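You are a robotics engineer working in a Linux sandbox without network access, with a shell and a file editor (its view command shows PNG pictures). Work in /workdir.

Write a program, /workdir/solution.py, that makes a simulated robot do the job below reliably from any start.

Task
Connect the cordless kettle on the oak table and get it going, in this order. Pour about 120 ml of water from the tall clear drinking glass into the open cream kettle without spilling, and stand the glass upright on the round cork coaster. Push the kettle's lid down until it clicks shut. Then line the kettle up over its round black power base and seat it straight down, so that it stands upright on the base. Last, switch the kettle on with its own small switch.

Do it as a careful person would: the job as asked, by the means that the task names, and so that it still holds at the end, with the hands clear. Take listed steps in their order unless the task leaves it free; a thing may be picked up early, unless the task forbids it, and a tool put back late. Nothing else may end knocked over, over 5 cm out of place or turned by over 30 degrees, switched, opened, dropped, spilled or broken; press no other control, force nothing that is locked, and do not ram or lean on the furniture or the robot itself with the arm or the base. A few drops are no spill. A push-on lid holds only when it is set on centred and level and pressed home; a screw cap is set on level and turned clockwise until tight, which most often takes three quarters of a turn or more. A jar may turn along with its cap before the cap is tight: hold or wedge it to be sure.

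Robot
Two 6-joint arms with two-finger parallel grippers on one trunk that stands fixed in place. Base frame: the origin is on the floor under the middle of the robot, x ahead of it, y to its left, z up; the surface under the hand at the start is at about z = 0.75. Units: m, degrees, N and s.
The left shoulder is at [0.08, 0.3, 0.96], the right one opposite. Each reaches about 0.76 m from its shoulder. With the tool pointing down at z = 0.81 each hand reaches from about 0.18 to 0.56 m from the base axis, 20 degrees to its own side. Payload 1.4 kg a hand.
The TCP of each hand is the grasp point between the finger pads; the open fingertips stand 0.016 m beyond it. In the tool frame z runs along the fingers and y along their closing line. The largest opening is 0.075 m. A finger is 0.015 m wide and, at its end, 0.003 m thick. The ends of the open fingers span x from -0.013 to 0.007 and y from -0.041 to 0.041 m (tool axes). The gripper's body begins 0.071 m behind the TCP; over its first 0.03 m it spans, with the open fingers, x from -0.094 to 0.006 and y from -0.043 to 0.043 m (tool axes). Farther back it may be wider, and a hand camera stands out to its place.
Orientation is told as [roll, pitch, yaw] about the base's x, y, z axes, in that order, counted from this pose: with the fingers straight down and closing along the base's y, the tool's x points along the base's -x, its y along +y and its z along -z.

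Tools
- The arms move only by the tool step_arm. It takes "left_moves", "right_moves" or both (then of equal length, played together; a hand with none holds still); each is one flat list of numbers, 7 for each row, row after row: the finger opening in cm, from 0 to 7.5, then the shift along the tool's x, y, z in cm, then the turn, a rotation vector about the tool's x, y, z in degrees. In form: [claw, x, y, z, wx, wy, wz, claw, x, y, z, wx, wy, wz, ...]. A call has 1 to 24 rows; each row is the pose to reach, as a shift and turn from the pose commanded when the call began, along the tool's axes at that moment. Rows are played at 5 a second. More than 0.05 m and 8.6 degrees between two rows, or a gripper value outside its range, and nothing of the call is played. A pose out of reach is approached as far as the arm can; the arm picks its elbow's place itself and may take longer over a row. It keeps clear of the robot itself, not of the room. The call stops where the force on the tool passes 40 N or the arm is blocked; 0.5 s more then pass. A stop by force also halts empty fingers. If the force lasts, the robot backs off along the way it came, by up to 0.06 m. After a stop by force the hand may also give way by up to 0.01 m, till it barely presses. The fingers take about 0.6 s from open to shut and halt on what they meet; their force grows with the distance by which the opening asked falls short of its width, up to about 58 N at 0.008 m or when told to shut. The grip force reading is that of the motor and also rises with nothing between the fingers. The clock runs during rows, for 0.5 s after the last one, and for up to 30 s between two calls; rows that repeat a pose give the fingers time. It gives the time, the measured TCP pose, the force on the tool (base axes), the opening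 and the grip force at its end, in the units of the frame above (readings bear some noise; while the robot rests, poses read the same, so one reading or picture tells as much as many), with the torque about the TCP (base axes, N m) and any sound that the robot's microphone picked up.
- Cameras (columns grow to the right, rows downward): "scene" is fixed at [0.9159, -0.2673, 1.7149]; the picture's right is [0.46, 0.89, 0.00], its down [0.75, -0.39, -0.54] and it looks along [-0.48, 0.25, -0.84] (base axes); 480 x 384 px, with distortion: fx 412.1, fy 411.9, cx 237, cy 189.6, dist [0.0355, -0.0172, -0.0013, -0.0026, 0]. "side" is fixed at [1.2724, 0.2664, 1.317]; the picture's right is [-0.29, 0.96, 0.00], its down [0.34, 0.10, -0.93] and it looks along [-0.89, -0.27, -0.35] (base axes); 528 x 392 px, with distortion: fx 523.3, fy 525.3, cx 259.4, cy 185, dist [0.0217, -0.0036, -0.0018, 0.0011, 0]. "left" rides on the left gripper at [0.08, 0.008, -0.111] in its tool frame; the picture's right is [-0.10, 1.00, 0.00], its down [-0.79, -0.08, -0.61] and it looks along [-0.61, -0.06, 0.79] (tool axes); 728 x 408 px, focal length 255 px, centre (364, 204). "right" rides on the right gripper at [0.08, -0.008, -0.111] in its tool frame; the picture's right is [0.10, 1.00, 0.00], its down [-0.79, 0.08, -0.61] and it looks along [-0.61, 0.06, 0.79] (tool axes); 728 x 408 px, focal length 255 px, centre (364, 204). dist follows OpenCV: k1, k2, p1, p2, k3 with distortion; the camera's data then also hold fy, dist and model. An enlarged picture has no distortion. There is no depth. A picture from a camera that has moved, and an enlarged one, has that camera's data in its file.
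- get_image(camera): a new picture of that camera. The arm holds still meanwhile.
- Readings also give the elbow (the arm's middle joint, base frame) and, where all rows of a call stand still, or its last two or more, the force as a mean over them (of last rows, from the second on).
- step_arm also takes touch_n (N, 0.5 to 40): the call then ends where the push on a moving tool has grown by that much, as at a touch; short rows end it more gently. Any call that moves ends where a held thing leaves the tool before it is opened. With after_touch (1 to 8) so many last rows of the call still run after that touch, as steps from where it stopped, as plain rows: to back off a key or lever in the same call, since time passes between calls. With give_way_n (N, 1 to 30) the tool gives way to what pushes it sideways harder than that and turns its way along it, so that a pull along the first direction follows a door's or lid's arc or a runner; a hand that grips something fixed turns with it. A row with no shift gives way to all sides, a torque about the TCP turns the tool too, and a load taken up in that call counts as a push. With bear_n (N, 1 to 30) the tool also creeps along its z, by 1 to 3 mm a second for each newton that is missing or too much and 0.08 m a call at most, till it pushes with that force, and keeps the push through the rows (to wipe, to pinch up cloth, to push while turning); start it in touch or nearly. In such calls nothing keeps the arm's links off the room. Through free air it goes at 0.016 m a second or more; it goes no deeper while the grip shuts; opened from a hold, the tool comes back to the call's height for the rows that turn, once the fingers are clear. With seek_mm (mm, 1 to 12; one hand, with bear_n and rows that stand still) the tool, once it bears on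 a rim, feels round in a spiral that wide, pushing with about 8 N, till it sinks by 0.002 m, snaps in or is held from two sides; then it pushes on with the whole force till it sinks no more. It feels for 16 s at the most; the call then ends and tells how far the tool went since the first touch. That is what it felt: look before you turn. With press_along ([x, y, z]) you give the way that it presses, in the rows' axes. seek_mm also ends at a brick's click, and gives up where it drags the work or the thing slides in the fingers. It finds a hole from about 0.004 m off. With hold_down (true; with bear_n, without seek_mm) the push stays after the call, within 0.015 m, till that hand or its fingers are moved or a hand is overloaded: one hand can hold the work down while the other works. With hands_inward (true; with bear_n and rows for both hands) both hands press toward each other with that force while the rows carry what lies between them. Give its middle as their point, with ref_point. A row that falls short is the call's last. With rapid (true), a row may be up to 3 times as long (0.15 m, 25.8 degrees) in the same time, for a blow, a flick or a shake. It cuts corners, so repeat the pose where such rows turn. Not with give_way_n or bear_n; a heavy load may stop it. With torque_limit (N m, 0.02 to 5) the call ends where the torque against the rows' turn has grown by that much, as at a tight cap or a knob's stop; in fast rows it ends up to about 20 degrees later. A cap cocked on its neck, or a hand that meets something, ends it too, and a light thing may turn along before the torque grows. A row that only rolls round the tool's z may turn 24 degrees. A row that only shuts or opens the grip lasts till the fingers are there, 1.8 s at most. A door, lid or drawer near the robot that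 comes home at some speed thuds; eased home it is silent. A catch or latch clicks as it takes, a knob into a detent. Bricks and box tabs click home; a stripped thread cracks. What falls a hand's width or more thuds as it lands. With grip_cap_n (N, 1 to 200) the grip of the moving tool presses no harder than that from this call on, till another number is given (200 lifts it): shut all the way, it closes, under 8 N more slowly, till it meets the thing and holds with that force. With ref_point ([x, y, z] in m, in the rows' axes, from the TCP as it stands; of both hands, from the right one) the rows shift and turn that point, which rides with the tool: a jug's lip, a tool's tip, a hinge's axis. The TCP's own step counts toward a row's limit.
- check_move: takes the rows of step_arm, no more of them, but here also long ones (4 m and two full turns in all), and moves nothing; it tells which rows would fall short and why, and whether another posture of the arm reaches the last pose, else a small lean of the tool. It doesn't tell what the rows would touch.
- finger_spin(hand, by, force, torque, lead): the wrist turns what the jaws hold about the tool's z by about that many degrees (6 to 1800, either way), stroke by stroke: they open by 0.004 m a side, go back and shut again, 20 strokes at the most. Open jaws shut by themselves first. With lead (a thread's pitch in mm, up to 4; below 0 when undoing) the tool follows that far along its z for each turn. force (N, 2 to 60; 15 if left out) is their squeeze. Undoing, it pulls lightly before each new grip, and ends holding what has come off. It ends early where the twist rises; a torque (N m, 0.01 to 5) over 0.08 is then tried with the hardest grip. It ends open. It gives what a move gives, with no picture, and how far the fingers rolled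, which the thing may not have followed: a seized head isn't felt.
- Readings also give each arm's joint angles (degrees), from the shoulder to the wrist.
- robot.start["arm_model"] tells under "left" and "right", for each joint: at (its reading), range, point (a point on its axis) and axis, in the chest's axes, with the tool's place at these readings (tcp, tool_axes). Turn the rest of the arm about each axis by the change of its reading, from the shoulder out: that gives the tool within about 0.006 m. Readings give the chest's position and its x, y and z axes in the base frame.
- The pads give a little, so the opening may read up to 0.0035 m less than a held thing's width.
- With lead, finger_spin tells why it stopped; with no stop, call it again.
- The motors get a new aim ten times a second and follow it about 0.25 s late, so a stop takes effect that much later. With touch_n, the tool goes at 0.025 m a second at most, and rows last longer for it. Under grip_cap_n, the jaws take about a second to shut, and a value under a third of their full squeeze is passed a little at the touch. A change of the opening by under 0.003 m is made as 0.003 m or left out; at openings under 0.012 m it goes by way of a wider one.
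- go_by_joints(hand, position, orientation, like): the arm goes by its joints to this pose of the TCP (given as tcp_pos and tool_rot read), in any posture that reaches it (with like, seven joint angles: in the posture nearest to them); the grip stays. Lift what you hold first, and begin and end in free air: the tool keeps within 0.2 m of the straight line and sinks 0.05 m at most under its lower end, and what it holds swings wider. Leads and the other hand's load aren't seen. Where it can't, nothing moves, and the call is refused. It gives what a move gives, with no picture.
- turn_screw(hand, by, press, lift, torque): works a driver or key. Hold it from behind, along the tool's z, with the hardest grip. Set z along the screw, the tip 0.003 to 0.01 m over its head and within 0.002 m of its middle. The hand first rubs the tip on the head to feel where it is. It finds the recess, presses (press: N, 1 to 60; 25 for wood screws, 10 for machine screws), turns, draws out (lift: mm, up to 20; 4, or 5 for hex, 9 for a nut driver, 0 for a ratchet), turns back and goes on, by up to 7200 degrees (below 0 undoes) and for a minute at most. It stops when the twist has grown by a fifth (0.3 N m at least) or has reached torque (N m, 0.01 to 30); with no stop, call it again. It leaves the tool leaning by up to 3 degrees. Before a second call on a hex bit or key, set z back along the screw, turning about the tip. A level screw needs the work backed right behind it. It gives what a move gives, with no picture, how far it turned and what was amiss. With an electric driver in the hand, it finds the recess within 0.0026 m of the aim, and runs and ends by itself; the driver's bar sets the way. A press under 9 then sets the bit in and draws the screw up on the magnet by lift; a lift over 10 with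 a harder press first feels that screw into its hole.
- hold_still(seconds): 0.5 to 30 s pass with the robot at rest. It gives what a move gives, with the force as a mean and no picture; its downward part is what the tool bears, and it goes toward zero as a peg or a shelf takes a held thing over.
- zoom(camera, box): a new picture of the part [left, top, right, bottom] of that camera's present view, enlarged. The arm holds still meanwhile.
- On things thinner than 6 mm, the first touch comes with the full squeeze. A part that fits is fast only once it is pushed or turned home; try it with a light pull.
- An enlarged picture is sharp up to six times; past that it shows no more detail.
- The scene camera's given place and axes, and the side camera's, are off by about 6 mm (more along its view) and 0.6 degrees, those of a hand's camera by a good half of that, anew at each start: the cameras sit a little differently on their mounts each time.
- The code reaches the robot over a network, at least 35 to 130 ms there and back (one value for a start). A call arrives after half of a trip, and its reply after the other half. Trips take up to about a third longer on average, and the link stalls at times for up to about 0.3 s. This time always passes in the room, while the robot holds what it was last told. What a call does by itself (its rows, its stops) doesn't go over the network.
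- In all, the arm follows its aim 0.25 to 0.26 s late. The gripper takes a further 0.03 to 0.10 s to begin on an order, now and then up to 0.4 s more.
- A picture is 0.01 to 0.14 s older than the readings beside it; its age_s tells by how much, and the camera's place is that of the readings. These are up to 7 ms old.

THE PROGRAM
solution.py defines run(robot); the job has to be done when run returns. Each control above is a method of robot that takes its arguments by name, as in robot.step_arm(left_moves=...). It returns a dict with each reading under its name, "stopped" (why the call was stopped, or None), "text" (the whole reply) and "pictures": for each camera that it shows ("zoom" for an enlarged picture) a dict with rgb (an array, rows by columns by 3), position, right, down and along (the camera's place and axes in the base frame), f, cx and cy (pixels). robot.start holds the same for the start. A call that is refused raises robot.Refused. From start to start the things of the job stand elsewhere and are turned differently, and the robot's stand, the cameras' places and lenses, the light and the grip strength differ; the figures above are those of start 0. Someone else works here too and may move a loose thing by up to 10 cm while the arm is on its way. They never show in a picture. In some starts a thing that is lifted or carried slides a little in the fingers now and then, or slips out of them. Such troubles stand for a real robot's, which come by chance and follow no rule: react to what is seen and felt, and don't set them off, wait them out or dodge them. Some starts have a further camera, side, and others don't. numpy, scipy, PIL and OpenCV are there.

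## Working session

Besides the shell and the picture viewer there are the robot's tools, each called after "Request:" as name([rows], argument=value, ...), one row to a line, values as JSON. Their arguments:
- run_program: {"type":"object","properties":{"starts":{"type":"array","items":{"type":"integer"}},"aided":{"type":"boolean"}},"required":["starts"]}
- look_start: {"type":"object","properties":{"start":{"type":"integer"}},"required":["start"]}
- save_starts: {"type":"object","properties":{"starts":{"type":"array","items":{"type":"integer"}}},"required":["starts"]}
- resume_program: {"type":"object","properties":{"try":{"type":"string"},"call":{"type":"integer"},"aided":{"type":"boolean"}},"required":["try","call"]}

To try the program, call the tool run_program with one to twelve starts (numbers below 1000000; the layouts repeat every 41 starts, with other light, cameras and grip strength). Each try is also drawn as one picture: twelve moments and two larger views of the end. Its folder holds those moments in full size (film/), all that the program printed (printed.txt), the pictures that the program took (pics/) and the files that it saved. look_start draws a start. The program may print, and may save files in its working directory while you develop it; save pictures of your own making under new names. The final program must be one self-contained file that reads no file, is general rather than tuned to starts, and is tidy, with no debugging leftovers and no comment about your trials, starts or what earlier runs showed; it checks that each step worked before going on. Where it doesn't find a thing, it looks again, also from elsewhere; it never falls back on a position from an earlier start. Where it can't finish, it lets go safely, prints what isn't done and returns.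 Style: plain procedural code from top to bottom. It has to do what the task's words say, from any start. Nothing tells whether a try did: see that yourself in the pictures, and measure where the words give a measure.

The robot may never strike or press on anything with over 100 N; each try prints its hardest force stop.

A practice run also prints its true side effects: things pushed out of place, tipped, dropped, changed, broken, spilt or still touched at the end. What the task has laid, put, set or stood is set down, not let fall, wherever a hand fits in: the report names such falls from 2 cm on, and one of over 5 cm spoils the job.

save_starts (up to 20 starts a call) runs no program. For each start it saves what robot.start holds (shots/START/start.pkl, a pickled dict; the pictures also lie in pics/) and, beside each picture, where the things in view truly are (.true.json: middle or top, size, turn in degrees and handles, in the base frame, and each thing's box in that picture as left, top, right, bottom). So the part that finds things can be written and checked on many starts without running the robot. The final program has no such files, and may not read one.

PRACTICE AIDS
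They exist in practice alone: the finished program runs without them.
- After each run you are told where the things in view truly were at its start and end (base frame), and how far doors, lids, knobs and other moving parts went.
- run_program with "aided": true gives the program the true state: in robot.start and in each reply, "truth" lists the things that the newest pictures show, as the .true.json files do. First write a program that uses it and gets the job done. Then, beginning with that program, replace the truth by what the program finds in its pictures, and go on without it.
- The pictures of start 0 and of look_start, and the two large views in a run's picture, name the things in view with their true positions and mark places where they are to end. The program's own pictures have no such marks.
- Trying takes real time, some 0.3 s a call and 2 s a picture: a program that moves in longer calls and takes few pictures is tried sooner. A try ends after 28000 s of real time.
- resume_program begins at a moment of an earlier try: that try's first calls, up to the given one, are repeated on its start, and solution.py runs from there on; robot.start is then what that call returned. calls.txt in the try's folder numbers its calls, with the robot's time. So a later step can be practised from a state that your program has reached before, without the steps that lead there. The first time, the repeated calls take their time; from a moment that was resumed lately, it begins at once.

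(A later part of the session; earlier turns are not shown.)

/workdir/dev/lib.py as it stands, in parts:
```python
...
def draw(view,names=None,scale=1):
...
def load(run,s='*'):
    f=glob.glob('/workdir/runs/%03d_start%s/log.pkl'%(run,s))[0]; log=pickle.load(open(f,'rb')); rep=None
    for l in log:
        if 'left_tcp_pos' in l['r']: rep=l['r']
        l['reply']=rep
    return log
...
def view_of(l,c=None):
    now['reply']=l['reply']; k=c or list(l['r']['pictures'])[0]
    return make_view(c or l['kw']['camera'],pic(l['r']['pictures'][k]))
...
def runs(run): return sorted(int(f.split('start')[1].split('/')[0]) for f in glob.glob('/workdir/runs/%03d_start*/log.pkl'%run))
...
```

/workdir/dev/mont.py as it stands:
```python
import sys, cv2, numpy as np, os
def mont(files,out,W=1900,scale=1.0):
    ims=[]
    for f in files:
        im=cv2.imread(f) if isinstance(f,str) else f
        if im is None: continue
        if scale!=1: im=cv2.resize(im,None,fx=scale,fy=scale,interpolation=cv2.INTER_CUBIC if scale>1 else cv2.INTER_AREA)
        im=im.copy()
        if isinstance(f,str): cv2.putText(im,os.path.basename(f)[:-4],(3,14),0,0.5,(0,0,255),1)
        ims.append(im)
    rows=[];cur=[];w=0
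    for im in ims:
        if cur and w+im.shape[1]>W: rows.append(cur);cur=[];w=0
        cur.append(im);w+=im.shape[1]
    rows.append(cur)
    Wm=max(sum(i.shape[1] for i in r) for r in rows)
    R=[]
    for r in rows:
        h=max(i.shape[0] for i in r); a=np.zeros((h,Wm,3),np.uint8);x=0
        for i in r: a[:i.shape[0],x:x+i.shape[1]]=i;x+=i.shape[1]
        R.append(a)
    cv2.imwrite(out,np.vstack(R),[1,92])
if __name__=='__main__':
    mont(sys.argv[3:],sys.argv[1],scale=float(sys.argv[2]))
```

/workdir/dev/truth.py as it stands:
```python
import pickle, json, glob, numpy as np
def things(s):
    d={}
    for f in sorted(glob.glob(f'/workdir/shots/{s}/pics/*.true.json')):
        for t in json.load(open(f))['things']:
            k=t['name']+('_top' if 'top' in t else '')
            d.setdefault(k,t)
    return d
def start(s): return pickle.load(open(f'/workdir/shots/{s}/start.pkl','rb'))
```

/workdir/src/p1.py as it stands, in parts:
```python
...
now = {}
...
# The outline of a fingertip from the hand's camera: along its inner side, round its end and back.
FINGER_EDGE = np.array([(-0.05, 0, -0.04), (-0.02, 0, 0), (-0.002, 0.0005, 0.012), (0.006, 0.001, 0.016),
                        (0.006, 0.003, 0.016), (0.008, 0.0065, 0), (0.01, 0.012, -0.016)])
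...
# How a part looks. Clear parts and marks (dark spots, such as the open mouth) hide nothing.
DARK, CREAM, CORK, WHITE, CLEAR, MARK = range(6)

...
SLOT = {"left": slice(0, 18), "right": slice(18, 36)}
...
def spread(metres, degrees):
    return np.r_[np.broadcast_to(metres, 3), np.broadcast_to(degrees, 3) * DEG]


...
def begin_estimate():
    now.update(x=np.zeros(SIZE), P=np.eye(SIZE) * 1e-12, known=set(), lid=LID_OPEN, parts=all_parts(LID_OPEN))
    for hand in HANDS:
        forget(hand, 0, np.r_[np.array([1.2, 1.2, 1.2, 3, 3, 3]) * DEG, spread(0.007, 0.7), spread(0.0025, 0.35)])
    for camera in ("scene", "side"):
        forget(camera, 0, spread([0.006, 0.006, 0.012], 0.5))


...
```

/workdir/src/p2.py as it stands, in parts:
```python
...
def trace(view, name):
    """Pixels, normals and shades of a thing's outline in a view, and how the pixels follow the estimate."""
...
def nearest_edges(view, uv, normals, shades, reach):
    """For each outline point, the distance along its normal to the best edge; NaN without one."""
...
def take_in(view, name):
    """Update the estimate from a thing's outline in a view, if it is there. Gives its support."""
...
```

```bash
cd /workdir; cat src/p2.py
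```

```text
# ---------------------------------------------------------------- pictures

def make_view(camera, picture):
    T = at(*picture["position"])
    T[:3, :3] = Rotation.from_matrix(np.array([picture[k] for k in ("right", "down", "along")]).T).as_matrix()
    view = {"camera": camera, "rgb": np.asarray(picture["rgb"], np.float32), "given": T, "maps": {},
            "f": np.array([picture["f"], picture.get("fy", picture["f"])]), "dist": picture.get("dist"),
            "centre": np.array([picture["cx"], picture["cy"]]) - 0.5,
            "joints": {hand: read_joints(hand) for hand in HANDS}}
    if camera in HANDS:
        view["mount"] = inv(links(camera, read_joints(camera))[3]) @ T
    view["free"] = free_of_robot(view)
    return view


def camera_pose(view, x=None):
    x = now["x"] if x is None else x
    camera, errors = view["camera"], x[..., SLOT[view["camera"]]]
    if camera not in HANDS:
        return view["given"] @ pose_of(errors) @ pose_of(x[..., SLOT["shake"]])
    tool = stand(camera, x) @ links(camera, view["joints"][camera] + errors[..., :6])[3]
    return tool @ view["mount"] @ pose_of(errors[..., 12:]) @ pose_of(x[..., SLOT["shake"]])


def to_pixels(view, points):
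    """Pixels of points that are given in the camera's frame."""
    xy = points[..., :2] / np.maximum(points[..., 2:], 1e-3)
    if view["dist"] is not None:
        k1, k2, p1, p2, k3 = view["dist"]
        x, y = xy[..., 0], xy[..., 1]
        r2 = np.minimum(x * x + y * y, 1.5)
        k = 1 + r2 * (k1 + r2 * (k2 + r2 * k3))
        xy = np.stack([x * k + 2 * p1 * x * y + p2 * (r2 + 2 * x * x),
                       y * k + p1 * (r2 + 2 * y * y) + 2 * p2 * x * y], -1)
    return xy * view["f"] + view["centre"]


def project(view, points):
    return to_pixels(view, place(inv(camera_pose(view)), points))


def sample(image, uv):
    flat = np.clip(uv, -9, 9999).astype(np.float32).reshape(len(uv), -1, 2)
    chunks = [cv2.remap(image, flat[i:i + 30000], None, cv2.INTER_LINEAR) for i in range(0, len(flat), 30000)]
    return np.concatenate(chunks).reshape(uv.shape[:-1] + image.shape[2:])


def free_of_robot(view):
    """Marks the pixels of a new view that show neither arm and are not at its border."""
    free = np.zeros(view["rgb"].shape[:2], np.uint8)
    free[3:-3, 3:-3] = 1
    to_camera = inv(camera_pose(view))
    for hand in HANDS:
        centres, radii = arm_balls(hand, true_joints(hand))
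        centres = place(to_camera, centres)
        for centre, uv, radius in zip(centres, to_pixels(view, centres), radii):
            if centre[2] > 2 * radius + 0.02 and np.abs(uv).max() < 3000:
                cv2.circle(free, (int(uv[0]), int(uv[1])), int(view["f"][0] * radius / centre[2]) + 2, 0, -1)
        palm = np.vstack([PALM[:, :3], [(0.012, -0.03, -0.053), (0.012, 0.03, -0.053)]])
        for points in [finger_points(read_opening(hand), side) for side in (-1, 1)] + [palm]:
            points = place(to_camera @ tool_pose(hand), points)
            if points[:, 2].min() > 0.02:
                polygon = cv2.convexHull(to_pixels(view, points).astype(np.int32))
                cv2.fillConvexPoly(free, polygon, 0)
                cv2.polylines(free, [polygon], True, 0, 9)
    return free


def silhouette(corners, eye, step):
    """Points along the outline of a convex part as seen from the eye, and their outward normals."""
    middle = corners.mean(0)
    along = unit(middle - eye)
    across = unit(np.cross(along, [0.01, 0.02, 1]))
    rays = (corners - eye) @ np.array([across, np.cross(along, across), along]).T
    order = cv2.convexHull((rays[:, :2] / np.maximum(rays[:, 2:], 1e-3)).astype(np.float32), returnPoints=False)
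    loop = corners[np.r_[order.ravel(), order.ravel()[0]]]
    lengths = np.r_[0, np.cumsum(np.linalg.norm(np.diff(unit(loop - eye), axis=0), axis=1))]
    marks = np.arange(0.5 * step, lengths[-1] * np.linalg.norm(middle - eye), step) / np.linalg.norm(middle - eye)
    i = np.clip(np.searchsorted(lengths, marks) - 1, 0, len(loop) - 2)
    edges = loop[i + 1] - loop[i]
    points = loop[i] + edges * ((marks - lengths[i]) / (lengths[i + 1] - lengths[i] + 1e-12))[:, None]
    normals = unit(np.cross(edges, points - eye))
    return points, normals * np.sign(np.sum(normals * (points - middle), 1))[:, None]


def ray_entry(planes, eye, rays):
    """The share of each ray at which it enters a convex part; infinite where it misses."""
    slope = rays @ planes[:, :3].T
    share = -(planes[:, :3] @ eye + planes[:, 3]) / np.where(np.abs(slope) < 1e-12, 1e-12, slope)
    enter, leave = np.where(slope < 0, share, 0).max(1), np.where(slope >= 0, share, np.inf).min(1)
    return np.where(enter < leave, enter, np.inf)


def outline(name, T, eye, step=0.005):
    """The edges that a thing at T shows to the eye: points and normals in its frame, and shades."""
    own_eye = place(inv(T), eye[None])[0]
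    pieces = [silhouette(corners, own_eye, step) for corners, _, _ in now["parts"][name]]
    points, normals = np.vstack([p for p, _ in pieces]), np.vstack([n for _, n in pieces])
    shades = np.concatenate([np.full(len(p), shade) for (p, _), (_, _, shade) in zip(pieces, now["parts"][name])])
    beside = place(T, points + 0.0012 * normals)
    black = (shades == DARK) | (shades == MARK)
    seen = np.ones(len(points), bool)
    for other, U in [(name, T)] + [(other, pose(other)) for other in now["known"] - {name}]:
        local = place(inv(U), np.vstack([eye, beside]))
        for _, planes, shade in now["parts"][other]:
            if shade not in (CLEAR, MARK):
                entry = ray_entry(planes, local[0], local[1:] - local[0])
                seen &= (entry > 0.985) & ~(black & (shade == DARK) & np.isfinite(entry))
    if name == "kettle":
        seen &= ~((shades == CREAM) & (points[:, 2] > 0.178)) & ~((shades == MARK) & (points[:, 0] < -0.045))
    return points[seen], normals[seen], shades[seen]


def finger_outline():
    """The edges of the wide open fingertips as their own camera sees them."""
    corners = FINGER_EDGE + [0, WIDEST / 2, 0]
    shares = np.linspace(0.1, 0.9, 6)[:, None, None]
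    points = (corners[:-1] + shares * np.diff(corners, axis=0)).reshape(-1, 3)
    normals = unit(np.cross(np.tile(np.diff(corners, axis=0), (6, 1)), points - CAMERA_SPOT))
    mirror = [1, -1, 1]
    return np.vstack([points, points * mirror]), np.vstack([normals, normals * mirror]), np.full(2 * len(points), DARK)


def picture_maps(view, blur):
    """Maps of brightness gradient, of edge direction and of how well each shade fits the colour."""
    if blur not in view["maps"]:
        logs = np.log(view["rgb"] + 20)
        light, warmth = logs.mean(-1), logs[..., 0] - logs[..., 2]
        smooth = cv2.GaussianBlur(np.dstack([light, 1.5 * warmth, 2.5 * (logs[..., 1] - light)]), (0, 0), blur)
        gx, gy = [cv2.Sobel(smooth, cv2.CV_32F, *order) * (blur / 3) for order in ((1, 0), (0, 1))]
        xx, yy, xy = [cv2.GaussianBlur((a * b).sum(-1), (0, 0), blur) for a, b in ((gx, gx), (gy, gy), (gx, gy))]
        bright = np.clip((light - 4.3) / 0.3, 0, 1)
        fits = np.dstack([(4.95 - light) / 0.35, np.minimum(bright, (0.55 - warmth) / 0.15),
                          np.minimum(bright, (warmth - 0.22) / 0.15), np.minimum(bright, (0.33 - warmth) / 0.15)])
        fits = cv2.dilate(cv2.GaussianBlur(np.clip(fits, 0, 1), (0, 0), 0.7), np.ones((2 * int(blur) + 1,) * 2))
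        view["maps"][blur] = (np.dstack([gx[..., 0], gy[..., 0], xx - yy, 2 * xy]),
                              np.dstack([xx + yy, view["free"]]), fits)
    return view["maps"][blur]


def edge_scores(view, uv, normals, shades, blur):
    """How well each outline point lies on an edge of its kind (up to 1), and whether it is in view."""
    first, second, fits = picture_maps(view, blur)
    normals = normals.astype(np.float32)
    g, (energy, free) = sample(first, uv), np.moveaxis(sample(second, uv), -1, 0)
    nx, ny = normals.T
    lined_up = (g[..., 2] * (nx * nx - ny * ny) + g[..., 3] * (2 * nx * ny)) / (energy + 0.03 ** 2)
    lined_up = lined_up * np.where(lined_up > 0, (1 + lined_up) / 2, np.float32(0.4))
    shades = np.where(shades == MARK, DARK, shades)
    rise = np.tanh((g[..., 0] * nx + g[..., 1] * ny) / 0.3) * np.maximum(lined_up, 0.2)
    fit = sample(fits, uv - 2 * normals)[..., np.arange(len(shades)), np.minimum(shades, WHITE)]
    fit = np.where(shades == CLEAR, 1, fit)
    return (fit * np.where(shades == DARK, rise, lined_up) - 0.4 * (1 - fit)) * free, free


def in_camera(view, name, x):
    if name == "fingers":
        return inv(view["mount"] @ pose_of(x[..., SLOT[view["camera"]]][..., 12:]))
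    return inv(camera_pose(view, x)) @ pose_of(x[..., SLOT[name]])


def trace(view, name):
    """Pixels, normals and shades of a thing's outline in a view, and how the pixels follow the estimate."""
    points, normals, shades = finger_outline() if name == "fingers" else outline(
        name, pose(name), camera_pose(view)[:3, 3])
    T = in_camera(view, name, now["x"] + np.vstack([np.zeros(SIZE), 1e-5 * np.eye(SIZE)]))
    spots = place(T, points)
    uv = to_pixels(view, spots)
    near = (spots[0, :, 2] > 0.03) & ((uv[0] > -25) & (uv[0] < np.array(view["free"].shape[::-1]) + 25)).all(1)
    normals = normals @ T[0, :3, :3].T
    return (uv[0, near], unit(normals[near, :2]), shades[near],
            np.moveaxis((uv[1:, near] - uv[0, near]) / 1e-5, 0, -1), view["f"][0] / spots[0, near, 2])


def search_nearby(view, name):
    """Move the estimate, within its uncertainty, to where a thing's outline best lies on edges."""
    uv, normals, shades, J, _ = [a[::2] for a in trace(view, name)]
    root = np.linalg.cholesky(now["P"] + 1e-14 * np.eye(SIZE))
    _, sizes, ways = np.linalg.svd((J @ root).reshape(-1, SIZE) / np.sqrt(len(uv)), full_matrices=False)
    ways, sizes = root @ ways[sizes > 0.8].T, sizes[sizes > 0.8]
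    if len(sizes) == 0:
        return
    moves = (J @ ways).reshape(-1, len(sizes)).astype(np.float32)
    random = np.random.default_rng(0)
    tries = random.normal(size=(int(np.clip(5 * np.prod(1 + sizes / 1.5), 200, 12000)), len(sizes))) * 1.2
    tries[0] = 0
    for blur, scatter in ((2.5, 3.0), (2.5, 2.0), (1.2, 1.2), (1.2, 0.7), (1.2, 0)):
        shifted = uv.astype(np.float32) + (tries.astype(np.float32) @ moves.T).reshape(len(tries), -1, 2)
        scores = edge_scores(view, shifted, normals, shades, blur)[0].sum(1) - 0.3 * np.sum(tries ** 2, 1)
        best = tries[np.argsort(-scores)[:25]]
        steps = random.normal(size=(25, 30, len(sizes))) * np.minimum(scatter / sizes, 0.5)
        tries = np.vstack([best, (best[:, None] + steps).reshape(-1, len(sizes))])
    now["x"] = now["x"] + ways @ tries[0]


def nearest_edges(view, uv, normals, shades, reach):
    """For each outline point, the distance along its normal to the best edge; NaN without one."""
    offsets = np.arange(-reach - 1.5, reach + 1.6, 0.5)
    sideways = np.array([-1.5, 0, 1.5])[:, None] * normals[:, None, None, ::-1] * [1, -1]
    spots = uv[:, None, None] + offsets[:, None, None] * normals[:, None, None] + sideways
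    colours = sample(cv2.GaussianBlur(view["rgb"], (0, 0), 0.7), spots).mean(2)
    steps = colours[:, 3:-1] - colours[:, 1:-3]
    rise = steps.mean(-1)
    change = np.linalg.norm(steps, axis=-1) / 1.7 + 1.5 * np.linalg.norm(steps - rise[..., None], axis=-1)
    dark = np.isin(shades, (DARK, MARK))[:, None]
    edge = np.where(dark, rise, change)
    strength = np.where(dark, rise * 60 / (colours.mean(-1)[:, :-4] + 20), change)
    peak = (edge[:, 1:-1] >= edge[:, :-2]) & (edge[:, 1:-1] >= edge[:, 2:]) & (strength[:, 1:-1] > 3)
    merit = peak * np.minimum(strength, 20 + 0.1 * strength)[:, 1:-1] * np.exp(-(offsets[3:-3] / reach) ** 2)
    rows, best = np.arange(len(uv)), merit.argmax(1)
    a, b, c = [edge[rows, best + i] for i in range(3)]
    found = offsets[3:-3][best] + 0.5 * np.clip(0.5 * (a - c) / np.minimum(a - 2 * b + c, -1e-6), -0.5, 0.5)
    return np.where((merit[rows, best] > 0) & (sample(view["free"], uv[:, None])[:, 0] > 0), found, np.nan)


def fit_outline(view, name, prior):
    """Fit the estimate to the edges near a thing's outline; gives the covariance that goes with it."""
    covariance = now["P"]
    for reach in (5, 3, 3):
        uv, normals, shades, J, scale = trace(view, name)
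        if len(uv) < 10:
            break
        sigma = np.hypot(0.4, scale * np.choose(shades, [0.0004, 0.0005, 0.0006, 0.01, 0.001, 0.0007]))
        gap = nearest_edges(view, uv, normals, shades, reach)
        good = np.isfinite(gap)
        H = np.sum(J * normals[..., None], 1)[good] / sigma[good, None]
        gap = gap[good] / sigma[good]
        step = np.zeros(SIZE)
        for _ in range(6):
            weights = 1 / (1 + ((gap - H @ step) / (0.5 * reach)) ** 2) ** 2 / 9
            covariance = np.linalg.solve(np.eye(SIZE) + now["P"] @ (H.T * weights) @ H, now["P"])
            step = prior - now["x"] + covariance @ (H.T @ (weights * (gap - H @ (prior - now["x"]))))
        now["x"] = now["x"] + step
    return (covariance + covariance.T) / 2


LEAST_SUPPORT = {"kettle": 0.4, "base": 0.45, "coaster": 0.3, "glass": 0.25, "bowl": 0.25, "fingers": 0.4}


def support(view, name):
    """By how much a thing's outline lies on edges better than is needed; 0 if too little of it is in view."""
    uv, normals, shades, _, _ = trace(view, name)
    if len(uv) < 25:
        return 0.0
    scores, free = edge_scores(view, uv[None], normals, shades, 1.2)
    return scores.sum() / free.sum() - LEAST_SUPPORT[name] if free.sum() >= (60 if name == "kettle" else 25) else 0.0


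def take_in(view, name):
    """Update the estimate from a thing's outline in a view, if it is there. Gives its support."""
    if now.get("shaken") is not view:
        forget("shake", 0, spread(0.0012, 0.2) if view["camera"] in HANDS else spread(0.0003, 0.02))
        now["shaken"] = view
    if len(trace(view, name)[0]) < 25:
        return 0.0
    prior = now["x"]
    search_nearby(view, name)
    covariance = fit_outline(view, name, prior)
    merit = support(view, name)
    now["x"], now["P"] = (now["x"], covariance) if merit > 0 else (prior, now["P"])
    return merit


def place_scores(view, name, x, y, yaw, blur):
    """Summed edge scores, and the count of points in view, of a thing standing at each of these near places."""
    camera = camera_pose(view)
    middle = np.argmin(np.hypot(x - x.mean(), y - y.mean()))
    facing = np.arctan2(camera[1, 3] - y, camera[0, 3] - x)
    poses = at(x, y, TABLE) @ rot(2, yaw + 0 * x if name == "kettle" else facing)
    points, normals, shades = outline(name, poses[middle], camera[:3, 3], 0.01 if name == "kettle" else 0.007)
    if len(points) < 5:
        return 0 * x, 0 * x
    T = inv(camera) @ poses
    uv = to_pixels(view, place(T, points).astype(np.float32))
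    scores, free = edge_scores(view, uv, unit((normals @ T[middle, :3, :3].T)[:, :2]), shades, blur)
    return scores.sum(1), free.sum(1)


def best_place(views, name, x, y, yaw, blur):
    scores, counts = np.sum([place_scores(view, name, x, y, yaw, blur) for view in views], 0)
    scores = scores / (counts + 10 + 10 * len(views))
    return scores.max(), x[scores.argmax()], y[scores.argmax()], yaw


def search_table(views, name, low, high):
    """The pose between two corners of the table at which a thing best fits all the views."""
    step, tile, turn = (0.008, 0.16, 15 * DEG) if name == "kettle" else (0.004, 0.072, 2 * np.pi)
    corners = grid(np.arange(low[0], high[0], tile), np.arange(low[1], high[1], tile), np.arange(0, 6.2, turn))
    rough = [best_place(views, name, *grid(x + np.arange(0, tile, step), y + np.arange(0, tile, step)), yaw,
                        1.2 if name == "glass" else 2.5) for x, y, yaw in zip(*corners)]
    near = np.linspace(-step, step, 9)
    _, x, y, yaw = max(best_place(views, name, *grid(x + near, y + near), yaw + more, 1.2)
                       for _, x, y, yaw in sorted(rough)[-6:]
                       for more in (np.arange(-2, 3) * turn / 4 if name == "kettle" else [0]))
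    return at(x, y, TABLE) @ rot(2, yaw)


def find(name, views, low, high):
    """Search the views for a thing on the table, and keep the place that most of them bear out."""
    before = now["x"].copy(), now["P"].copy()
    groups = [[view for view in views if view["camera"] == camera] for camera in ("scene", "side", *HANDS)]
    tried, best = [], (0.0, *before)
    for group in [group for group in groups if group] + [views]:
        now.update(x=before[0].copy(), P=before[1].copy(), shaken=None)
        T = search_table(group, name, low, high)
        if any(np.abs(T - other)[:2].max(0) @ [0.1, 0, 0, 1] < 0.02 for other in tried):
            continue
        stands_at(name, T, 0.012, 5)
        rest = [view for view in views if not any(view is other for other in group)]
        merits = [take_in(view, name) for view in group + rest]
        if min(merits) >= 0:
            tried.append(pose(name))
        best = max(best, (sum(merits), now["x"], now["P"]), key=lambda entry: entry[0])
    now.update(x=best[1], P=best[2], shaken=None)
    if best[0] < 0.15:
        now["known"].discard(name)
    return name in now["known"]
```

```bash
cd /workdir; cat src/p3.py; echo ------; cat dev/s1.py; echo ------; cat dev/harness.py; echo -----; cat dev/lib.py; echo ----; cat dev/tg.py; echo ----; cat dev/th.py; cat dev/mk.sh
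```

```text
# ---------------------------------------------------------------- clearance

BULK = {"glass": (GLASS_RADIUS, GLASS_HEIGHT), "coaster": (0.05, COASTER_HEIGHT),
        "base": (0.091, BASE_RIM), "bowl": (0.046, 0.095)}
SHELL = {"glass": rings(*[(GLASS_RADIUS, z) for z in np.linspace(0, GLASS_HEIGHT, 7)], count=8),
         "kettle": np.vstack([rings((0.079, 0), (0.076, 0.06), (0.069, 0.12), (0.061, 0.196), count=14),
                              HANDLE_PATH + [HANDLE_RADIUS, 0, 0], [(-0.076, 0, 0.19)],
                              place(SWITCH, np.array([(0.014, -0.012, 0), (0.014, 0.012, 0)]))])}


def from_cylinder(points, radius, low, high):
    out = np.hypot(points[..., 0], points[..., 1]) - radius
    over = np.maximum(low - points[..., 2], points[..., 2] - high)
    return np.hypot(np.maximum(out, 0), np.maximum(over, 0)) + np.minimum(np.maximum(out, over), 0)


def from_segment(points, a, b):
    a, b = np.array(a), np.array(b)
    share = np.clip((points - a) @ (b - a) / np.sum((b - a) ** 2), 0, 1)
    return np.linalg.norm(points - a - share[..., None] * (b - a), axis=-1)


def from_thing(name, T, points):
    points = place(inv(T), points)
    if name != "kettle":
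        return from_cylinder(points, BULK[name][0], 0, BULK[name][1])
    on_lid = place(inv(lid_pose(now["lid"])), points)
    gaps = [from_cylinder(points, np.interp(points[..., 2], [0.03, 0.196], [0.078, 0.06]), 0, KETTLE_HEIGHT),
            from_segment(points, (-0.05, 0, 0.183), (-0.064, 0, 0.188)) - 0.012,
            from_segment(points, SWITCH[:3, 3] * [0.6, 0.6, 1], SWITCH[:3, 3]) - 0.013,
            np.maximum(from_cylinder(on_lid, 0.0585, 0.192, 0.204), -0.042 - on_lid[..., 0]),
            from_cylinder(on_lid + [0.011, 0, 0], 0.013, 0.2, 0.226)]
    bends = HANDLE_PATH[[0, 2, 4, 5, 7, 9]]
    return np.min(gaps + [from_segment(points, a, b) - HANDLE_RADIUS for a, b in zip(bends, bends[1:])], 0)


def from_room(hand, points):
    """Distance from the trunk, the wall with its plugs, the table's crowded ends and the other arm."""
    x, y, z = np.moveaxis(points, -1, 0)
    wall = now["wall"]
    gaps = [np.maximum(x - 0.14, z - 0.81), np.hypot(x - 0.01, y) - 0.045,
            from_cylinder(np.stack([x - 0.06, np.abs(y) - 0.3, z], -1), 0.05, 0.8, 0.98),
            wall - y, from_segment(points, (0.3, wall - 0.015, 0.89), (0.8, wall - 0.015, 0.89)) - 0.03,
            np.max([y + 0.49, z - 0.97, 0.27 - x], 0), np.max([0.7 - x, z - 0.9, 0.05 - y], 0)]
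    other = other_hand(hand)
    elbow, wrist, tool = [(stand(other) @ T)[:3, 3] for T in links(other, true_joints(other))[1:]]
    hub, camera = place(tool_pose(other), np.array([(-0.0442, 0, -0.1664), (0.087, 0, -0.119)]))
    palm = place(tool_pose(other), np.array([(-0.0442, 0, -0.07)]))[0]
    limbs = [(arm_root(other)[:3, 3], elbow, 0.055), (elbow, wrist, 0.05), (wrist, hub, 0.06),
             (hub, palm, 0.07), (palm, tool, 0.05), (palm, camera, 0.03)]
    return np.min(gaps + [from_segment(points, a, b) - radius for a, b, radius in limbs], 0)


def other_hand(hand):
    return "left" if hand == "right" else "right"


def margin(hand, q, opening, touching=None, grip=None):
    """The least room that an arm has at true joint angles, to things and to its joints' ends.

    The fingers may touch the thing named. With a grip, the tool's pose on it, that thing rides along.
    """
    tool = tool_at(hand, q)
    centres, radii = arm_balls(hand, q)
    fingers = place(tool, np.vstack([finger_points(opening, side) for side in (-1, 1)]))
    points = np.concatenate([centres[..., 2:, :], fingers], -2)
    radii = np.r_[radii[2:], np.zeros(fingers.shape[-2])]
    gaps = [points[..., 2] - TABLE - radii]
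    if grip is not None:
        points = np.concatenate([points, place(tool @ inv(grip), SHELL[touching])], -2)
        radii = np.r_[radii, np.zeros(len(SHELL[touching]))]
    gaps.append(from_room(hand, points) - radii)
    for name in now["known"]:
        if name != touching:
            gaps.append(from_thing(name, pose(name), points) - radii)
        elif grip is None:
            gaps.append(from_thing(name, pose(name), points[..., radii > 0, :]) - radii[radii > 0])
    return np.minimum(np.concatenate(gaps, -1).min(-1), 0.008 + 0.2 * joint_room(q - joint_zeros(hand)))


def room_at(hand, poses, opening, touching=None, grip=None):
    return margin(hand, joints_for(hand, poses), opening, touching, grip)


# ---------------------------------------------------------------- moving

FINGERS_DOWN = np.diag([-1.0, 1.0, -1.0])
CENTRE = {"glass": (0, 0, 0.06), "kettle": (0.01, 0, 0.09)}


def call(name, **arguments):
    reply = getattr(now["robot"], name)(**arguments)
    if "left_tcp_pos" in reply:
        now["reply"] = reply
        now["clicks"] += "click" in reply["text"]
    return reply


def read_pose(hand):
    T = at(*now["reply"][hand + "_tcp_pos"])
    T[:3, :3] = Rotation.from_euler("xyz", now["reply"][hand + "_tool_rot"], True).as_matrix() @ FINGERS_DOWN
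    return T


def play(hand, aims):
    """Send commanded poses as the rows of one call."""
    first = now["aim"][hand]
    rows = [np.r_[100 * now["opening"][hand], 100 * (inv(first) @ T)[:3, 3], turn_between(first, T) / DEG]
            for T in aims]
    reply = call("step_arm", **{hand + "_moves": np.concatenate(rows).tolist()})
    now["aim"][hand] = aims[-1]
    if reply["stopped"]:
        now["aim"][hand], now["trim"][hand] = read_pose(hand), np.zeros(6)
        raise RuntimeError(f"the {hand} arm stopped: {reply['stopped']}")


def set_opening(hand, opening):
    now["opening"][hand] = opening
    play(hand, [now["aim"][hand]])


def drive(hand, path, step=0.04, angle=8 * DEG, sag=0.0):
    """Take an arm through true joint angles, easing in and out and aiming off by its trim and sag."""
    path = np.atleast_2d(path)
    now["wanted"][hand] = path[-1]
    path = np.vstack([solve_arm(hand, now["aim"][hand]), path - joint_zeros(hand) + now["trim"][hand] - sag])
    fine = np.linspace(0, len(path) - 1, 20 * len(path))
    path = np.array([np.interp(fine, np.arange(len(path)), column) for column in path.T]).T
    poses = links(hand, path)[3]
    steps = inv(poses[:-1]) @ poses[1:]
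    rows = np.r_[0, np.cumsum(np.maximum(np.linalg.norm(steps[:, :3, 3], axis=1) / step,
                                         Rotation.from_matrix(steps[:, :3, :3]).magnitude() / angle))]
    calls = int(rows[-1] / 22) + 1
    count = int(rows[-1] / calls) + 3
    speeds = np.minimum(np.minimum(np.arange(count) + 1, count - np.arange(count)), 3)
    for done in range(calls):
        marks = (done + np.cumsum(speeds) / speeds.sum()) * rows[-1] / calls
        play(hand, links(hand, np.array([np.interp(marks, rows, column) for column in path.T]).T)[3])


def move(hand, goal, step=0.02):
    """Take the empty hand along a straight line."""
    drive(hand, joints_for(hand, line(tool_pose(hand), goal)), step, 6 * DEG)


def learn_trim(hand):
    """From now on aim off by what the last move has fallen short; gives that shortfall at the TCP."""
    lacking = now["wanted"][hand] - true_joints(hand)
    now["trim"][hand] = now["trim"][hand] + np.clip(lacking, -2.5 * DEG, 2.5 * DEG)
    return np.linalg.norm(tool_at(hand, now["wanted"][hand])[:3, 3] - tool_pose(hand)[:3, 3])


def take_up_aim(hand):
    """Make sure that the pose which the robot holds as commanded is the one that is noted here."""
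    T = read_pose(hand)
    turns = Rotation.from_matrix(T[:3, :3] @ FINGERS_DOWN).as_euler("xyz", True)
    call("go_by_joints", hand=hand, position=T[:3, 3].tolist(), orientation=turns.tolist(),
         like=list(now["reply"][hand + "_joint angles"]))
    now["aim"][hand] = T


def route(hand, nodes):
    """The cheapest way by straight joint moves from the first node to the second; tight spots cost dearly."""
    opening = max(now["opening"][hand], read_opening(hand))
    room = margin(hand, nodes, opening)
    least = min(0.015, room[:2].min() - 0.003)
    nodes = nodes[room >= least]
    a, b = np.triu_indices(len(nodes), 1)
    shares = np.linspace(0, 1, 18)[:, None]
    between = nodes[a, None] + shares * (nodes[b] - nodes[a])[:, None]
    room = np.concatenate([margin(hand, part, opening) for part in np.array_split(between, len(a) // 100 + 1)])
    lengths = np.linalg.norm((nodes[b] - nodes[a]) * [1, 1, 1, 0.5, 0.5, 0.3], axis=1)
    costs = np.zeros((len(nodes), len(nodes)))
    costs[a, b] = (room.min(1) >= least) * (0.1 + lengths * (1 + np.mean((0.04 / np.maximum(room, 0.008)) ** 2, 1)))
    next_node = dijkstra(costs, directed=False, indices=1, return_predecessors=True)[1]
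    order = [0]
    while order[-1] > 1 or len(order) == 1:
        order.append(next_node[order[-1]])
    return nodes[order[1:]] if order[-1] == 1 else None


def travel(hand, goal, opening):
    """Take the empty hand to a pose, by a way that keeps clear of everything."""
    now["opening"][hand], now["trim"][hand] = opening, np.zeros(6)
    ends = np.array([tool_pose(hand), goal])
    nearby = [at(z=up) @ ends @ at(z=-back) for up, back in ((0, 0), (0.06, 0), (0, 0.06), (0.08, 0.06), (0.16, 0.04))]
    poses = np.concatenate(nearby + [survey_poses(hand)])
    x, y, z, heading, down = np.random.default_rng(0).uniform(
        (0.2, -0.1, 1.0, -1.6, 0.2), (0.55, 0.42, 1.25, 0.8, 1.2), (30, 5)).T
    aloft = at(x, y * HANDS[hand], z) @ pointing(heading * HANDS[hand], down)
    for nodes in (poses, np.concatenate([poses, aloft])):
        way = route(hand, joints_for(hand, nodes))
        if way is not None:
            break
    else:
        raise RuntimeError(f"the {hand} arm finds no free way")
    for q in way:
        drive(hand, q)
    if np.linalg.norm(read_pose(hand)[:3, 3] - now["aim"][hand][:3, 3]) > 0.02:
        take_up_aim(hand)
        drive(hand, way[-1])


def back_off(hand, touching=None):
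    """Draw the hand some centimetres away from what it is at, the way that leaves most room."""
    T = tool_pose(hand)
    level = unit(T[:3, 2] * [1, 1, 0])
    ways = [-T[:3, 2], -level, (0, 0, 1), unit([0, 0, 1] - level), unit([0, 0, 2.5] - level)]
    poses = at(*np.moveaxis(np.array(ways)[:, None] * np.linspace(0.015, 0.075, 5)[:, None], -1, 0)) @ T
    opening = read_opening(hand)
    merit = np.minimum(room_at(hand, poses, opening, touching).min(1), 0.012) * 4
    merit += np.minimum(room_at(hand, poses[:, -1], opening), 0.03)
    move(hand, poses[merit.argmax(), -1])


def survey_poses(hand):
    """Poses above all things from which a hand's camera overlooks its side of the table."""
    spots = {"left": [(0.25, 0.29, 1.085, -20, 60), (0.22, 0.17, 1.09, -10, 56)],
             "right": [(0.25, -0.29, 1.085, 20, 60), (0.25, -0.41, 1.06, 26, 50)]}
    return np.array([at(x, y, z) @ pointing(heading * DEG, down * DEG) for x, y, z, heading, down in spots[hand]])


def rise(hand):
    """Lift a hand straight up from where it starts, tipping it no more than its wrist needs."""
    T = tool_pose(hand)
    for height in (T[2, 3] + 0.07, 1.02):
        poses = at(*T[:2, 3], height) @ pointing(0, np.arange(90, 50, -3) * DEG)
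        move(hand, poses[np.argmax(joint_room(joints_for(hand, poses)) > 0)], 0.04)
    take_up_aim(hand)
    drive(hand, joints_for(hand, survey_poses(hand)[0]))
------

def look(camera, around=None, radius=None):
    if around is None:
        return make_view(camera, call("get_image", camera=camera)["pictures"][camera])
    whole = dict(now["whole"][camera], joints={hand: read_joints(hand) for hand in HANDS})
    spot = place(inv(camera_pose(whole)), np.array([around]))[0]
    size = np.array(whole["rgb"].shape[1::-1])
    half = np.minimum(size * np.maximum(radius * whole["f"][0] / np.linalg.norm(spot) / size[1], 1 / 12), size / 2)
    middle = np.clip(to_pixels(whole, spot), half, size - half)
    box = np.r_[middle - half, middle + half].round().astype(int).tolist()
    return make_view(camera, call("zoom", camera=camera, box=box)["pictures"]["zoom"])

def run(robot):
    now.update(robot=robot, reply=robot.start, clicks=0, wall=0.475, wanted={})
    begin_estimate()
    now["whole"] = {camera: make_view(camera, picture) for camera, picture in robot.start["pictures"].items()}
    now.update(aim={hand: read_pose(hand) for hand in HANDS}, trim={hand: np.zeros(6) for hand in HANDS},
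               opening=dict.fromkeys(HANDS, WIDEST))
    for hand in HANDS:
        rise(hand)
    for i in range(2):
        for hand in HANDS:
            if i: drive(hand, joints_for(hand, survey_poses(hand)[1]))
        for hand in HANDS: look(hand)
        for c in set(now['whole']) - set(HANDS):
            if c == 'scene' or i == 0:
                look(c, (0.5, -0.22, 0.82), 0.25); look(c, (0.5, 0.15, 0.87), 0.3)
        look('right', (0.47, -0.2, 0.82), 0.2)
        print(i, [(read_pose(h)[:3, 3] - now['aim'][h][:3, 3]) * 1000 for h in HANDS])
------


# ======== development harness (not part of the final program)
import pickle, time, traceback, zlib
np.set_printoptions(precision=3, suppress=True, linewidth=200)
H = dict(log=[], truth={}, t0=time.time(), n=0)
TN = {'kettle': 'kettle', 'base': 'kettle base', 'coaster': 'coaster', 'glass': 'tall glass', 'bowl': 'sugar bowl'}
def note_truth(r):
    for t in r.get("truth") or []:
        H["truth"][t["name"] + ("_top" if "top" in t else "")] = dict(t, n=H['n'])
def slim(r):
    r = {k: v for k, v in r.items() if k != 'truth'}
    if r.get('pictures'):
        r['pictures'] = {c: dict(p, rgb=cv2.imencode('.png', np.asarray(p['rgb'], np.uint8))[1].tobytes()) for c, p in r['pictures'].items()}
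    return r
class Spy:
    def __init__(s, robot):
        s.r = robot; s.start = robot.start; s.Refused = robot.Refused; note_truth(robot.start)
        H['log'].append(dict(name='start', kw={}, r=slim(robot.start), truth=dict(H['truth'])))
    def __getattr__(s, name):
        def f(**kw):
            r = getattr(s.r, name)(**kw); H['n'] += 1; note_truth(r)
            H['log'].append(dict(name=name, kw=kw, r=slim(r), truth=dict(H['truth']), aim=dict(now.get('aim', {})), wanted=dict(now.get('wanted', {})),
                state={k: (now[k].copy() if hasattr(now[k], 'copy') else now[k]) for k in ('x', 'P', 'known', 'lid', 'held') if k in now} if r.get('pictures') else dict(x=now['x'].copy())))
            odd = [l for l in r['text'].split('\n') if l.startswith('heard') or 'out of reach' in l]
            if odd or r.get('stopped'): print('   #%d' % H['n'], r.get('stopped') or '', odd)
            return r
        return f
real_run = run
def run(robot):
    try: real_run(Spy(robot))
    except Exception: traceback.print_exc(file=__import__('sys').stdout)
    finally:
        pickle.dump(H['log'], open('log.pkl', 'wb')); print('calls', H['n'], 'sim', now['reply']['time'], 'real %.0f cpu %.0f' % (time.time() - H['t0'], time.process_time()))
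-----
import sys,glob; sys.path.insert(0,'/workdir/dev')
from truth import things,start
from mont import mont
for f in sorted(glob.glob('/workdir/src/p[0-9].py')): exec(compile(open(f).read(),f,'exec'))
import pickle,time
np.set_printoptions(precision=3,suppress=True,linewidth=200)
TN={'kettle':'kettle','base':'kettle base','coaster':'coaster','glass':'tall glass','bowl':'sugar bowl'}
def tpose(th,name):
    t=th[TN[name]]; T=at(*t['centre'][:2],t['foot_top_z'][0])
    return T@rot(2,t['yaw']*DEG)@at(-0.0315) if name=='kettle' else T
def draw(view,names=None,scale=1):
    im=view['rgb'].astype(np.uint8)[:,:,::-1].copy(); im[view['free']==0]=im[view['free']==0]//2+np.array([60,0,0],np.uint8)
    im=cv2.resize(im,None,fx=scale,fy=scale,interpolation=cv2.INTER_CUBIC)
    for n in (now['known'] if names is None else names):
        uv,nn,s,_,_=trace(view,n)
        if len(uv)<2: continue
        sc,fr=[a[0] for a in edge_scores(view,uv[None],nn,s,1.2)]
        for u,c,f in zip(uv,sc,fr):
            if f: cv2.circle(im,tuple(np.round(((u+.5)*scale-.5)*16).astype(int)),18,(0,255,0) if c>0.4 else (0,0,255),-1,shift=4)
    return im
def load(run,s='*'):
    f=glob.glob('/workdir/runs/%03d_start%s/log.pkl'%(run,s))[0]; log=pickle.load(open(f,'rb')); rep=None
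    for l in log:
        if 'left_tcp_pos' in l['r']: rep=l['r']
        l['reply']=rep
    return log
def pic(p): return dict(p,rgb=cv2.imdecode(np.frombuffer(p['rgb'],np.uint8),1))
def view_of(l,c=None):
    now['reply']=l['reply']; k=c or list(l['r']['pictures'])[0]
    return make_view(c or l['kw']['camera'],pic(l['r']['pictures'][k]))
def bgr(v): return v['rgb'].astype(np.uint8)[:,:,::-1].copy()

def runs(run): return sorted(int(f.split('start')[1].split('/')[0]) for f in glob.glob('/workdir/runs/%03d_start*/log.pkl'%run))
def err(th,n,T):
    E=inv(tpose(th,n))@T; return np.linalg.norm(E[:2,3])*1000,six_of(E)[5]/DEG
----
from lib import *
R=[];X=[];M=[];ims=[]
for s in range(40):
    st=start(s); now['reply']=st; begin_estimate()
    for h in HANDS:
        v=make_view(h,st['pictures'][h]); v['free'][:]=1; m=take_in(v,'fingers'); M.append(m)
        uv,nn,sh,J,sc=trace(v,'fingers')
        if m>0: R.append(nearest_edges(v,uv,nn,sh,4)/sc*1000); X.append(np.r_[now['x'][SLOT[h]][12:]*[1e3,1e3,1e3,57,57,57],(v['mount']@pose_of(now['x'][SLOT[h]][12:])@inv(v['mount']))[:3]@[0,0,0,1]*1000])
        if s<3: ims.append(draw(v,['fingers'],3)[420:900,780:1400])
print(np.array(M).round(2)); R=np.array(R); print(np.nanmedian(R,0).reshape(2,6,-1).transpose(0,2,1).round(1)); X=np.array(X); print(X.mean(0),X.std(0))
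mont(ims,'../v/a.jpg')
----
from lib import *
y=np.arange(0.015,0.06,0.0001); z=np.arange(0.03,-0.06,-0.0001); Y,Z=np.meshgrid(y,z); A=[]
def add(v):
    for sg in (-1,1):
        uv=to_pixels(v,place(inv(v['mount']),np.stack([0*Y+0.006,sg*Y,Z],-1))); L=np.log(sample(v['rgb'],uv).mean(-1)+20); A.append(((L<4.75).astype(np.uint8),sg*HANDS[v['camera']],v['camera']))
for s in runs(16):
    log=load(16,s); now['reply']=log[0]['r']; begin_estimate()
    for l in [l for l in log[1:] if l['name']=='get_image']: add(view_of(l))
for s in range(40):
    st=start(s); now['reply']=st
    for h in HANDS: add(make_view(h,st['pictures'][h]))
ims=[]
for k in (-1,1):
    M=np.mean([a for a,s,c in A if s==k],0); ims.append((M*255).astype(np.uint8))
    print(k)
    for zz in (0.016,0.014,0.012,0.008,0.004,0,-0.005,-0.01,-0.015,-0.02,-0.03,-0.04,-0.05):
        r=M[np.argmin(abs(z-zz))]; i=np.where(r>0.55)[0]; print(zz,(y[i[[0,-1]]]*1000-37.5).round(1) if len(i) else None,round(r.max(),2),round(r[0],2))
#!/bin/bash
cd /workdir/dev; cat kin.py xmove.py "$@" > ../solution.py
```

```bash
cd /workdir; python - <<'E'
import re
s=open('src/p1.py').read()
a=s.index('FINGER_EDGE = '); b=s.index('CAMERA_SPOT')
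s=s[:a]+'''FINGER_EDGE = np.array([(-0.029, 0, -0.021), (-0.016, 0, 0.005), (-0.0045, 0, 0.0157), (0.004, 0.0003, 0.0155),
                        (0.006, 0.003, 0.013), (0.006, 0.0058, 0), (0.006, 0.0091, -0.015)])
'''+s[b:]
open('src/p1.py','w').write(s)
E
cat > dev/tg.py <<'E'
from lib import *
R=[];X=[];M=[];ims=[]
for s in runs(16):
    log=load(16,s)
    for l in [l for l in log[1:] if l['name']=='get_image']:
        now['reply']=log[0]['r']; begin_estimate()
        v=view_of(l); h=v['camera']; v['free'][:]=1; m=take_in(v,'fingers'); M.append(m)
        uv,nn,sh,J,sc=trace(v,'fingers')
        if m>0: R.append(nearest_edges(v,uv,nn,sh,4)/sc*1000)
        X.append(np.r_[now['x'][SLOT[h]][12:]*[1e3,1e3,1e3,57,57,57]])
        if len(ims)<2: ims.append(draw(v,['fingers'],3)[420:900,780:1400])
print(np.array(M).round(2)); R=np.array(R); print(np.nanmedian(R,0).reshape(2,6,-1).transpose(0,2,1).round(1)); X=np.array(X); print(X.mean(0),X.std(0))
X=X.reshape(-1,2,2,6); print((X[:,0]-X[:,1]).reshape(-1,6).std(0)); print(np.sqrt(np.diag(now['P'])[SLOT['right']][12:])*[1e3,1e3,1e3,57,57,57])
mont(ims,'../v/a.jpg')
E
cd dev; python tg.py
```

```text
[ 0.12 -0.2   0.27  0.14  0.04  0.12  0.06  0.26  0.11  0.21  0.04  0.11  0.07 -0.17 -0.07  0.19  0.15 -0.08  0.28  0.02  0.27  0.21  0.21  0.28  0.22 -0.11  0.25  0.12  0.21 -0.06 -0.08  0.22  0.25
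  0.17 -0.03  0.05  0.07  0.18 -0.09  0.18  0.29 -0.2   0.26 -0.03 -0.25  0.26 -0.01  0.24]
[[[ 0.1  0.1  0.  -0.  -0.1 -0.2]
  [-0.3 -0.3 -0.2 -0.1 -0.1 -0.1]
  [-0.1 -0.   0.   0.1  0.1  0.1]
  [ 1.3  1.4  1.4  1.3  1.3  0.5]
  [ 0.2  0.2  0.1  0.   0.  -0. ]
  [-0.2 -0.2 -0.3 -0.4 -0.3 -0. ]]

 [[ 0.3  0.2  0.2 -0.  -0.2 -0.3]
  [-0.4 -0.3 -0.3 -0.3 -0.2 -0.1]
  [-0.1 -0.1  0.   0.   0.1  0.1]
  [ 1.3  1.5  1.5  1.5  1.5  1.2]
  [ 0.2  0.1  0.1  0.   0.  -0. ]
  [-0.2 -0.3 -0.3 -0.4 -0.3 -0.1]]]
[ 0.623  0.123  0.112 -0.022  0.034  0.002] [1.644 1.327 1.829 0.066 0.088 0.027]
[1.378 1.088 1.659 0.057 0.073 0.026]
[0.925 0.978 0.982 0.329 0.323 0.311]
```

View /workdir/v/a.jpg

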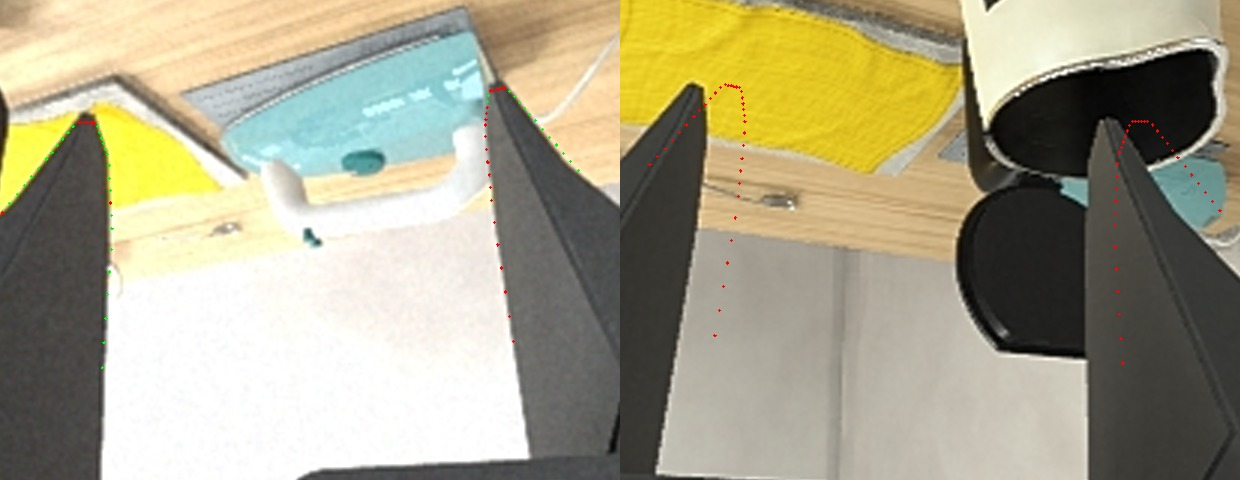

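```bash
cd /workdir; python - <<'E'
s=open('src/p1.py').read()
a=s.index('FINGER_EDGE = '); b=s.index('CAMERA_SPOT')
s=s[:a]+'''FINGER_EDGE = np.array([(-0.029, 0, -0.021), (-0.0155, 0, 0.0045), (-0.0045, 0, 0.0155), (0.006, 0.0005, 0.016),
                        (0.006, 0.0023, 0.0158), (0.006, 0.0056, 0), (0.006, 0.0089, -0.015)])
'''+s[b:]
s=s.replace("DARK, CREAM, CORK, WHITE, CLEAR, MARK = range(6)","DARK, CREAM, CORK, WHITE, CLEAR, MARK, GREY = range(7)")
s=s.replace("spread(0.0025, 0.35)","spread(0.003, 0.35)")
open('src/p1.py','w').write(s)
s=open('src/p2.py').read()
s=s.replace("np.full(2 * len(points), DARK)","np.full(2 * len(points), GREY)")
s=s.replace("""    fit = np.where(shades == CLEAR, 1, fit)
    return (fit * np.where(shades == DARK, rise, lined_up) - 0.4 * (1 - fit)) * free, free""","""    fit = np.where(shades >= CLEAR, 1, fit)
    return (fit * np.where(np.isin(shades, (DARK, GREY)), rise, lined_up) - 0.4 * (1 - fit)) * free, free""")
s=s.replace("dark = np.isin(shades, (DARK, MARK))[:, None]","dark = np.isin(shades, (DARK, MARK, GREY))[:, None]")
s=s.replace("[0.0004, 0.0005, 0.0006, 0.01, 0.001, 0.0007]","[0.0004, 0.0005, 0.0006, 0.01, 0.001, 0.0007, 0.0002]")
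s=s.replace('"fingers": 0.4','"fingers": 0.35')
open('src/p2.py','w').write(s)
E
cd dev; python tg.py
```

```text
[ 0.39 -0.15  0.4   0.2   0.16  0.21  0.17  0.35  0.23  0.3   0.14  0.13  0.32 -0.05  0.05  0.29  0.2   0.02  0.34  0.32  0.38  0.33  0.32  0.42  0.39  0.05  0.33  0.35  0.3   0.11  0.09  0.34  0.37
  0.3   0.08  0.15  0.19  0.26 -0.02  0.29  0.37  0.02  0.36 -0.    0.12  0.34  0.34  0.3 ]
[[[ 0.2  0.1  0.1  0.1  0.  -0. ]
  [-0.1 -0.2 -0.1 -0.1 -0.1 -0. ]
  [-0.   0.1  0.2  0.2  0.2  0. ]
  [-0.2 -0.1 -0.1 -0.1 -0.  -0. ]
  [ 0.3  0.3  0.2  0.2  0.1  0.1]
  [ 0.  -0.1 -0.1 -0.2 -0.2  0.1]]

 [[ 0.4  0.3  0.2  0.1  0.  -0.1]
  [-0.2 -0.1 -0.2 -0.1 -0.1 -0. ]
  [-0.   0.   0.1  0.1  0.2  0.2]
  [-0.1 -0.1 -0.  -0.   0.   0. ]
  [ 0.3  0.3  0.3  0.2  0.2  0.1]
  [ 0.  -0.1 -0.1 -0.2 -0.2  0.1]]]
[ 0.495 -0.132  0.478 -0.013  0.021 -0.01 ] [1.988 1.841 3.198 0.067 0.075 0.087]
[1.361 1.142 1.67  0.039 0.053 0.05 ]
[0.924 0.895 0.7   0.326 0.325 0.244]
```

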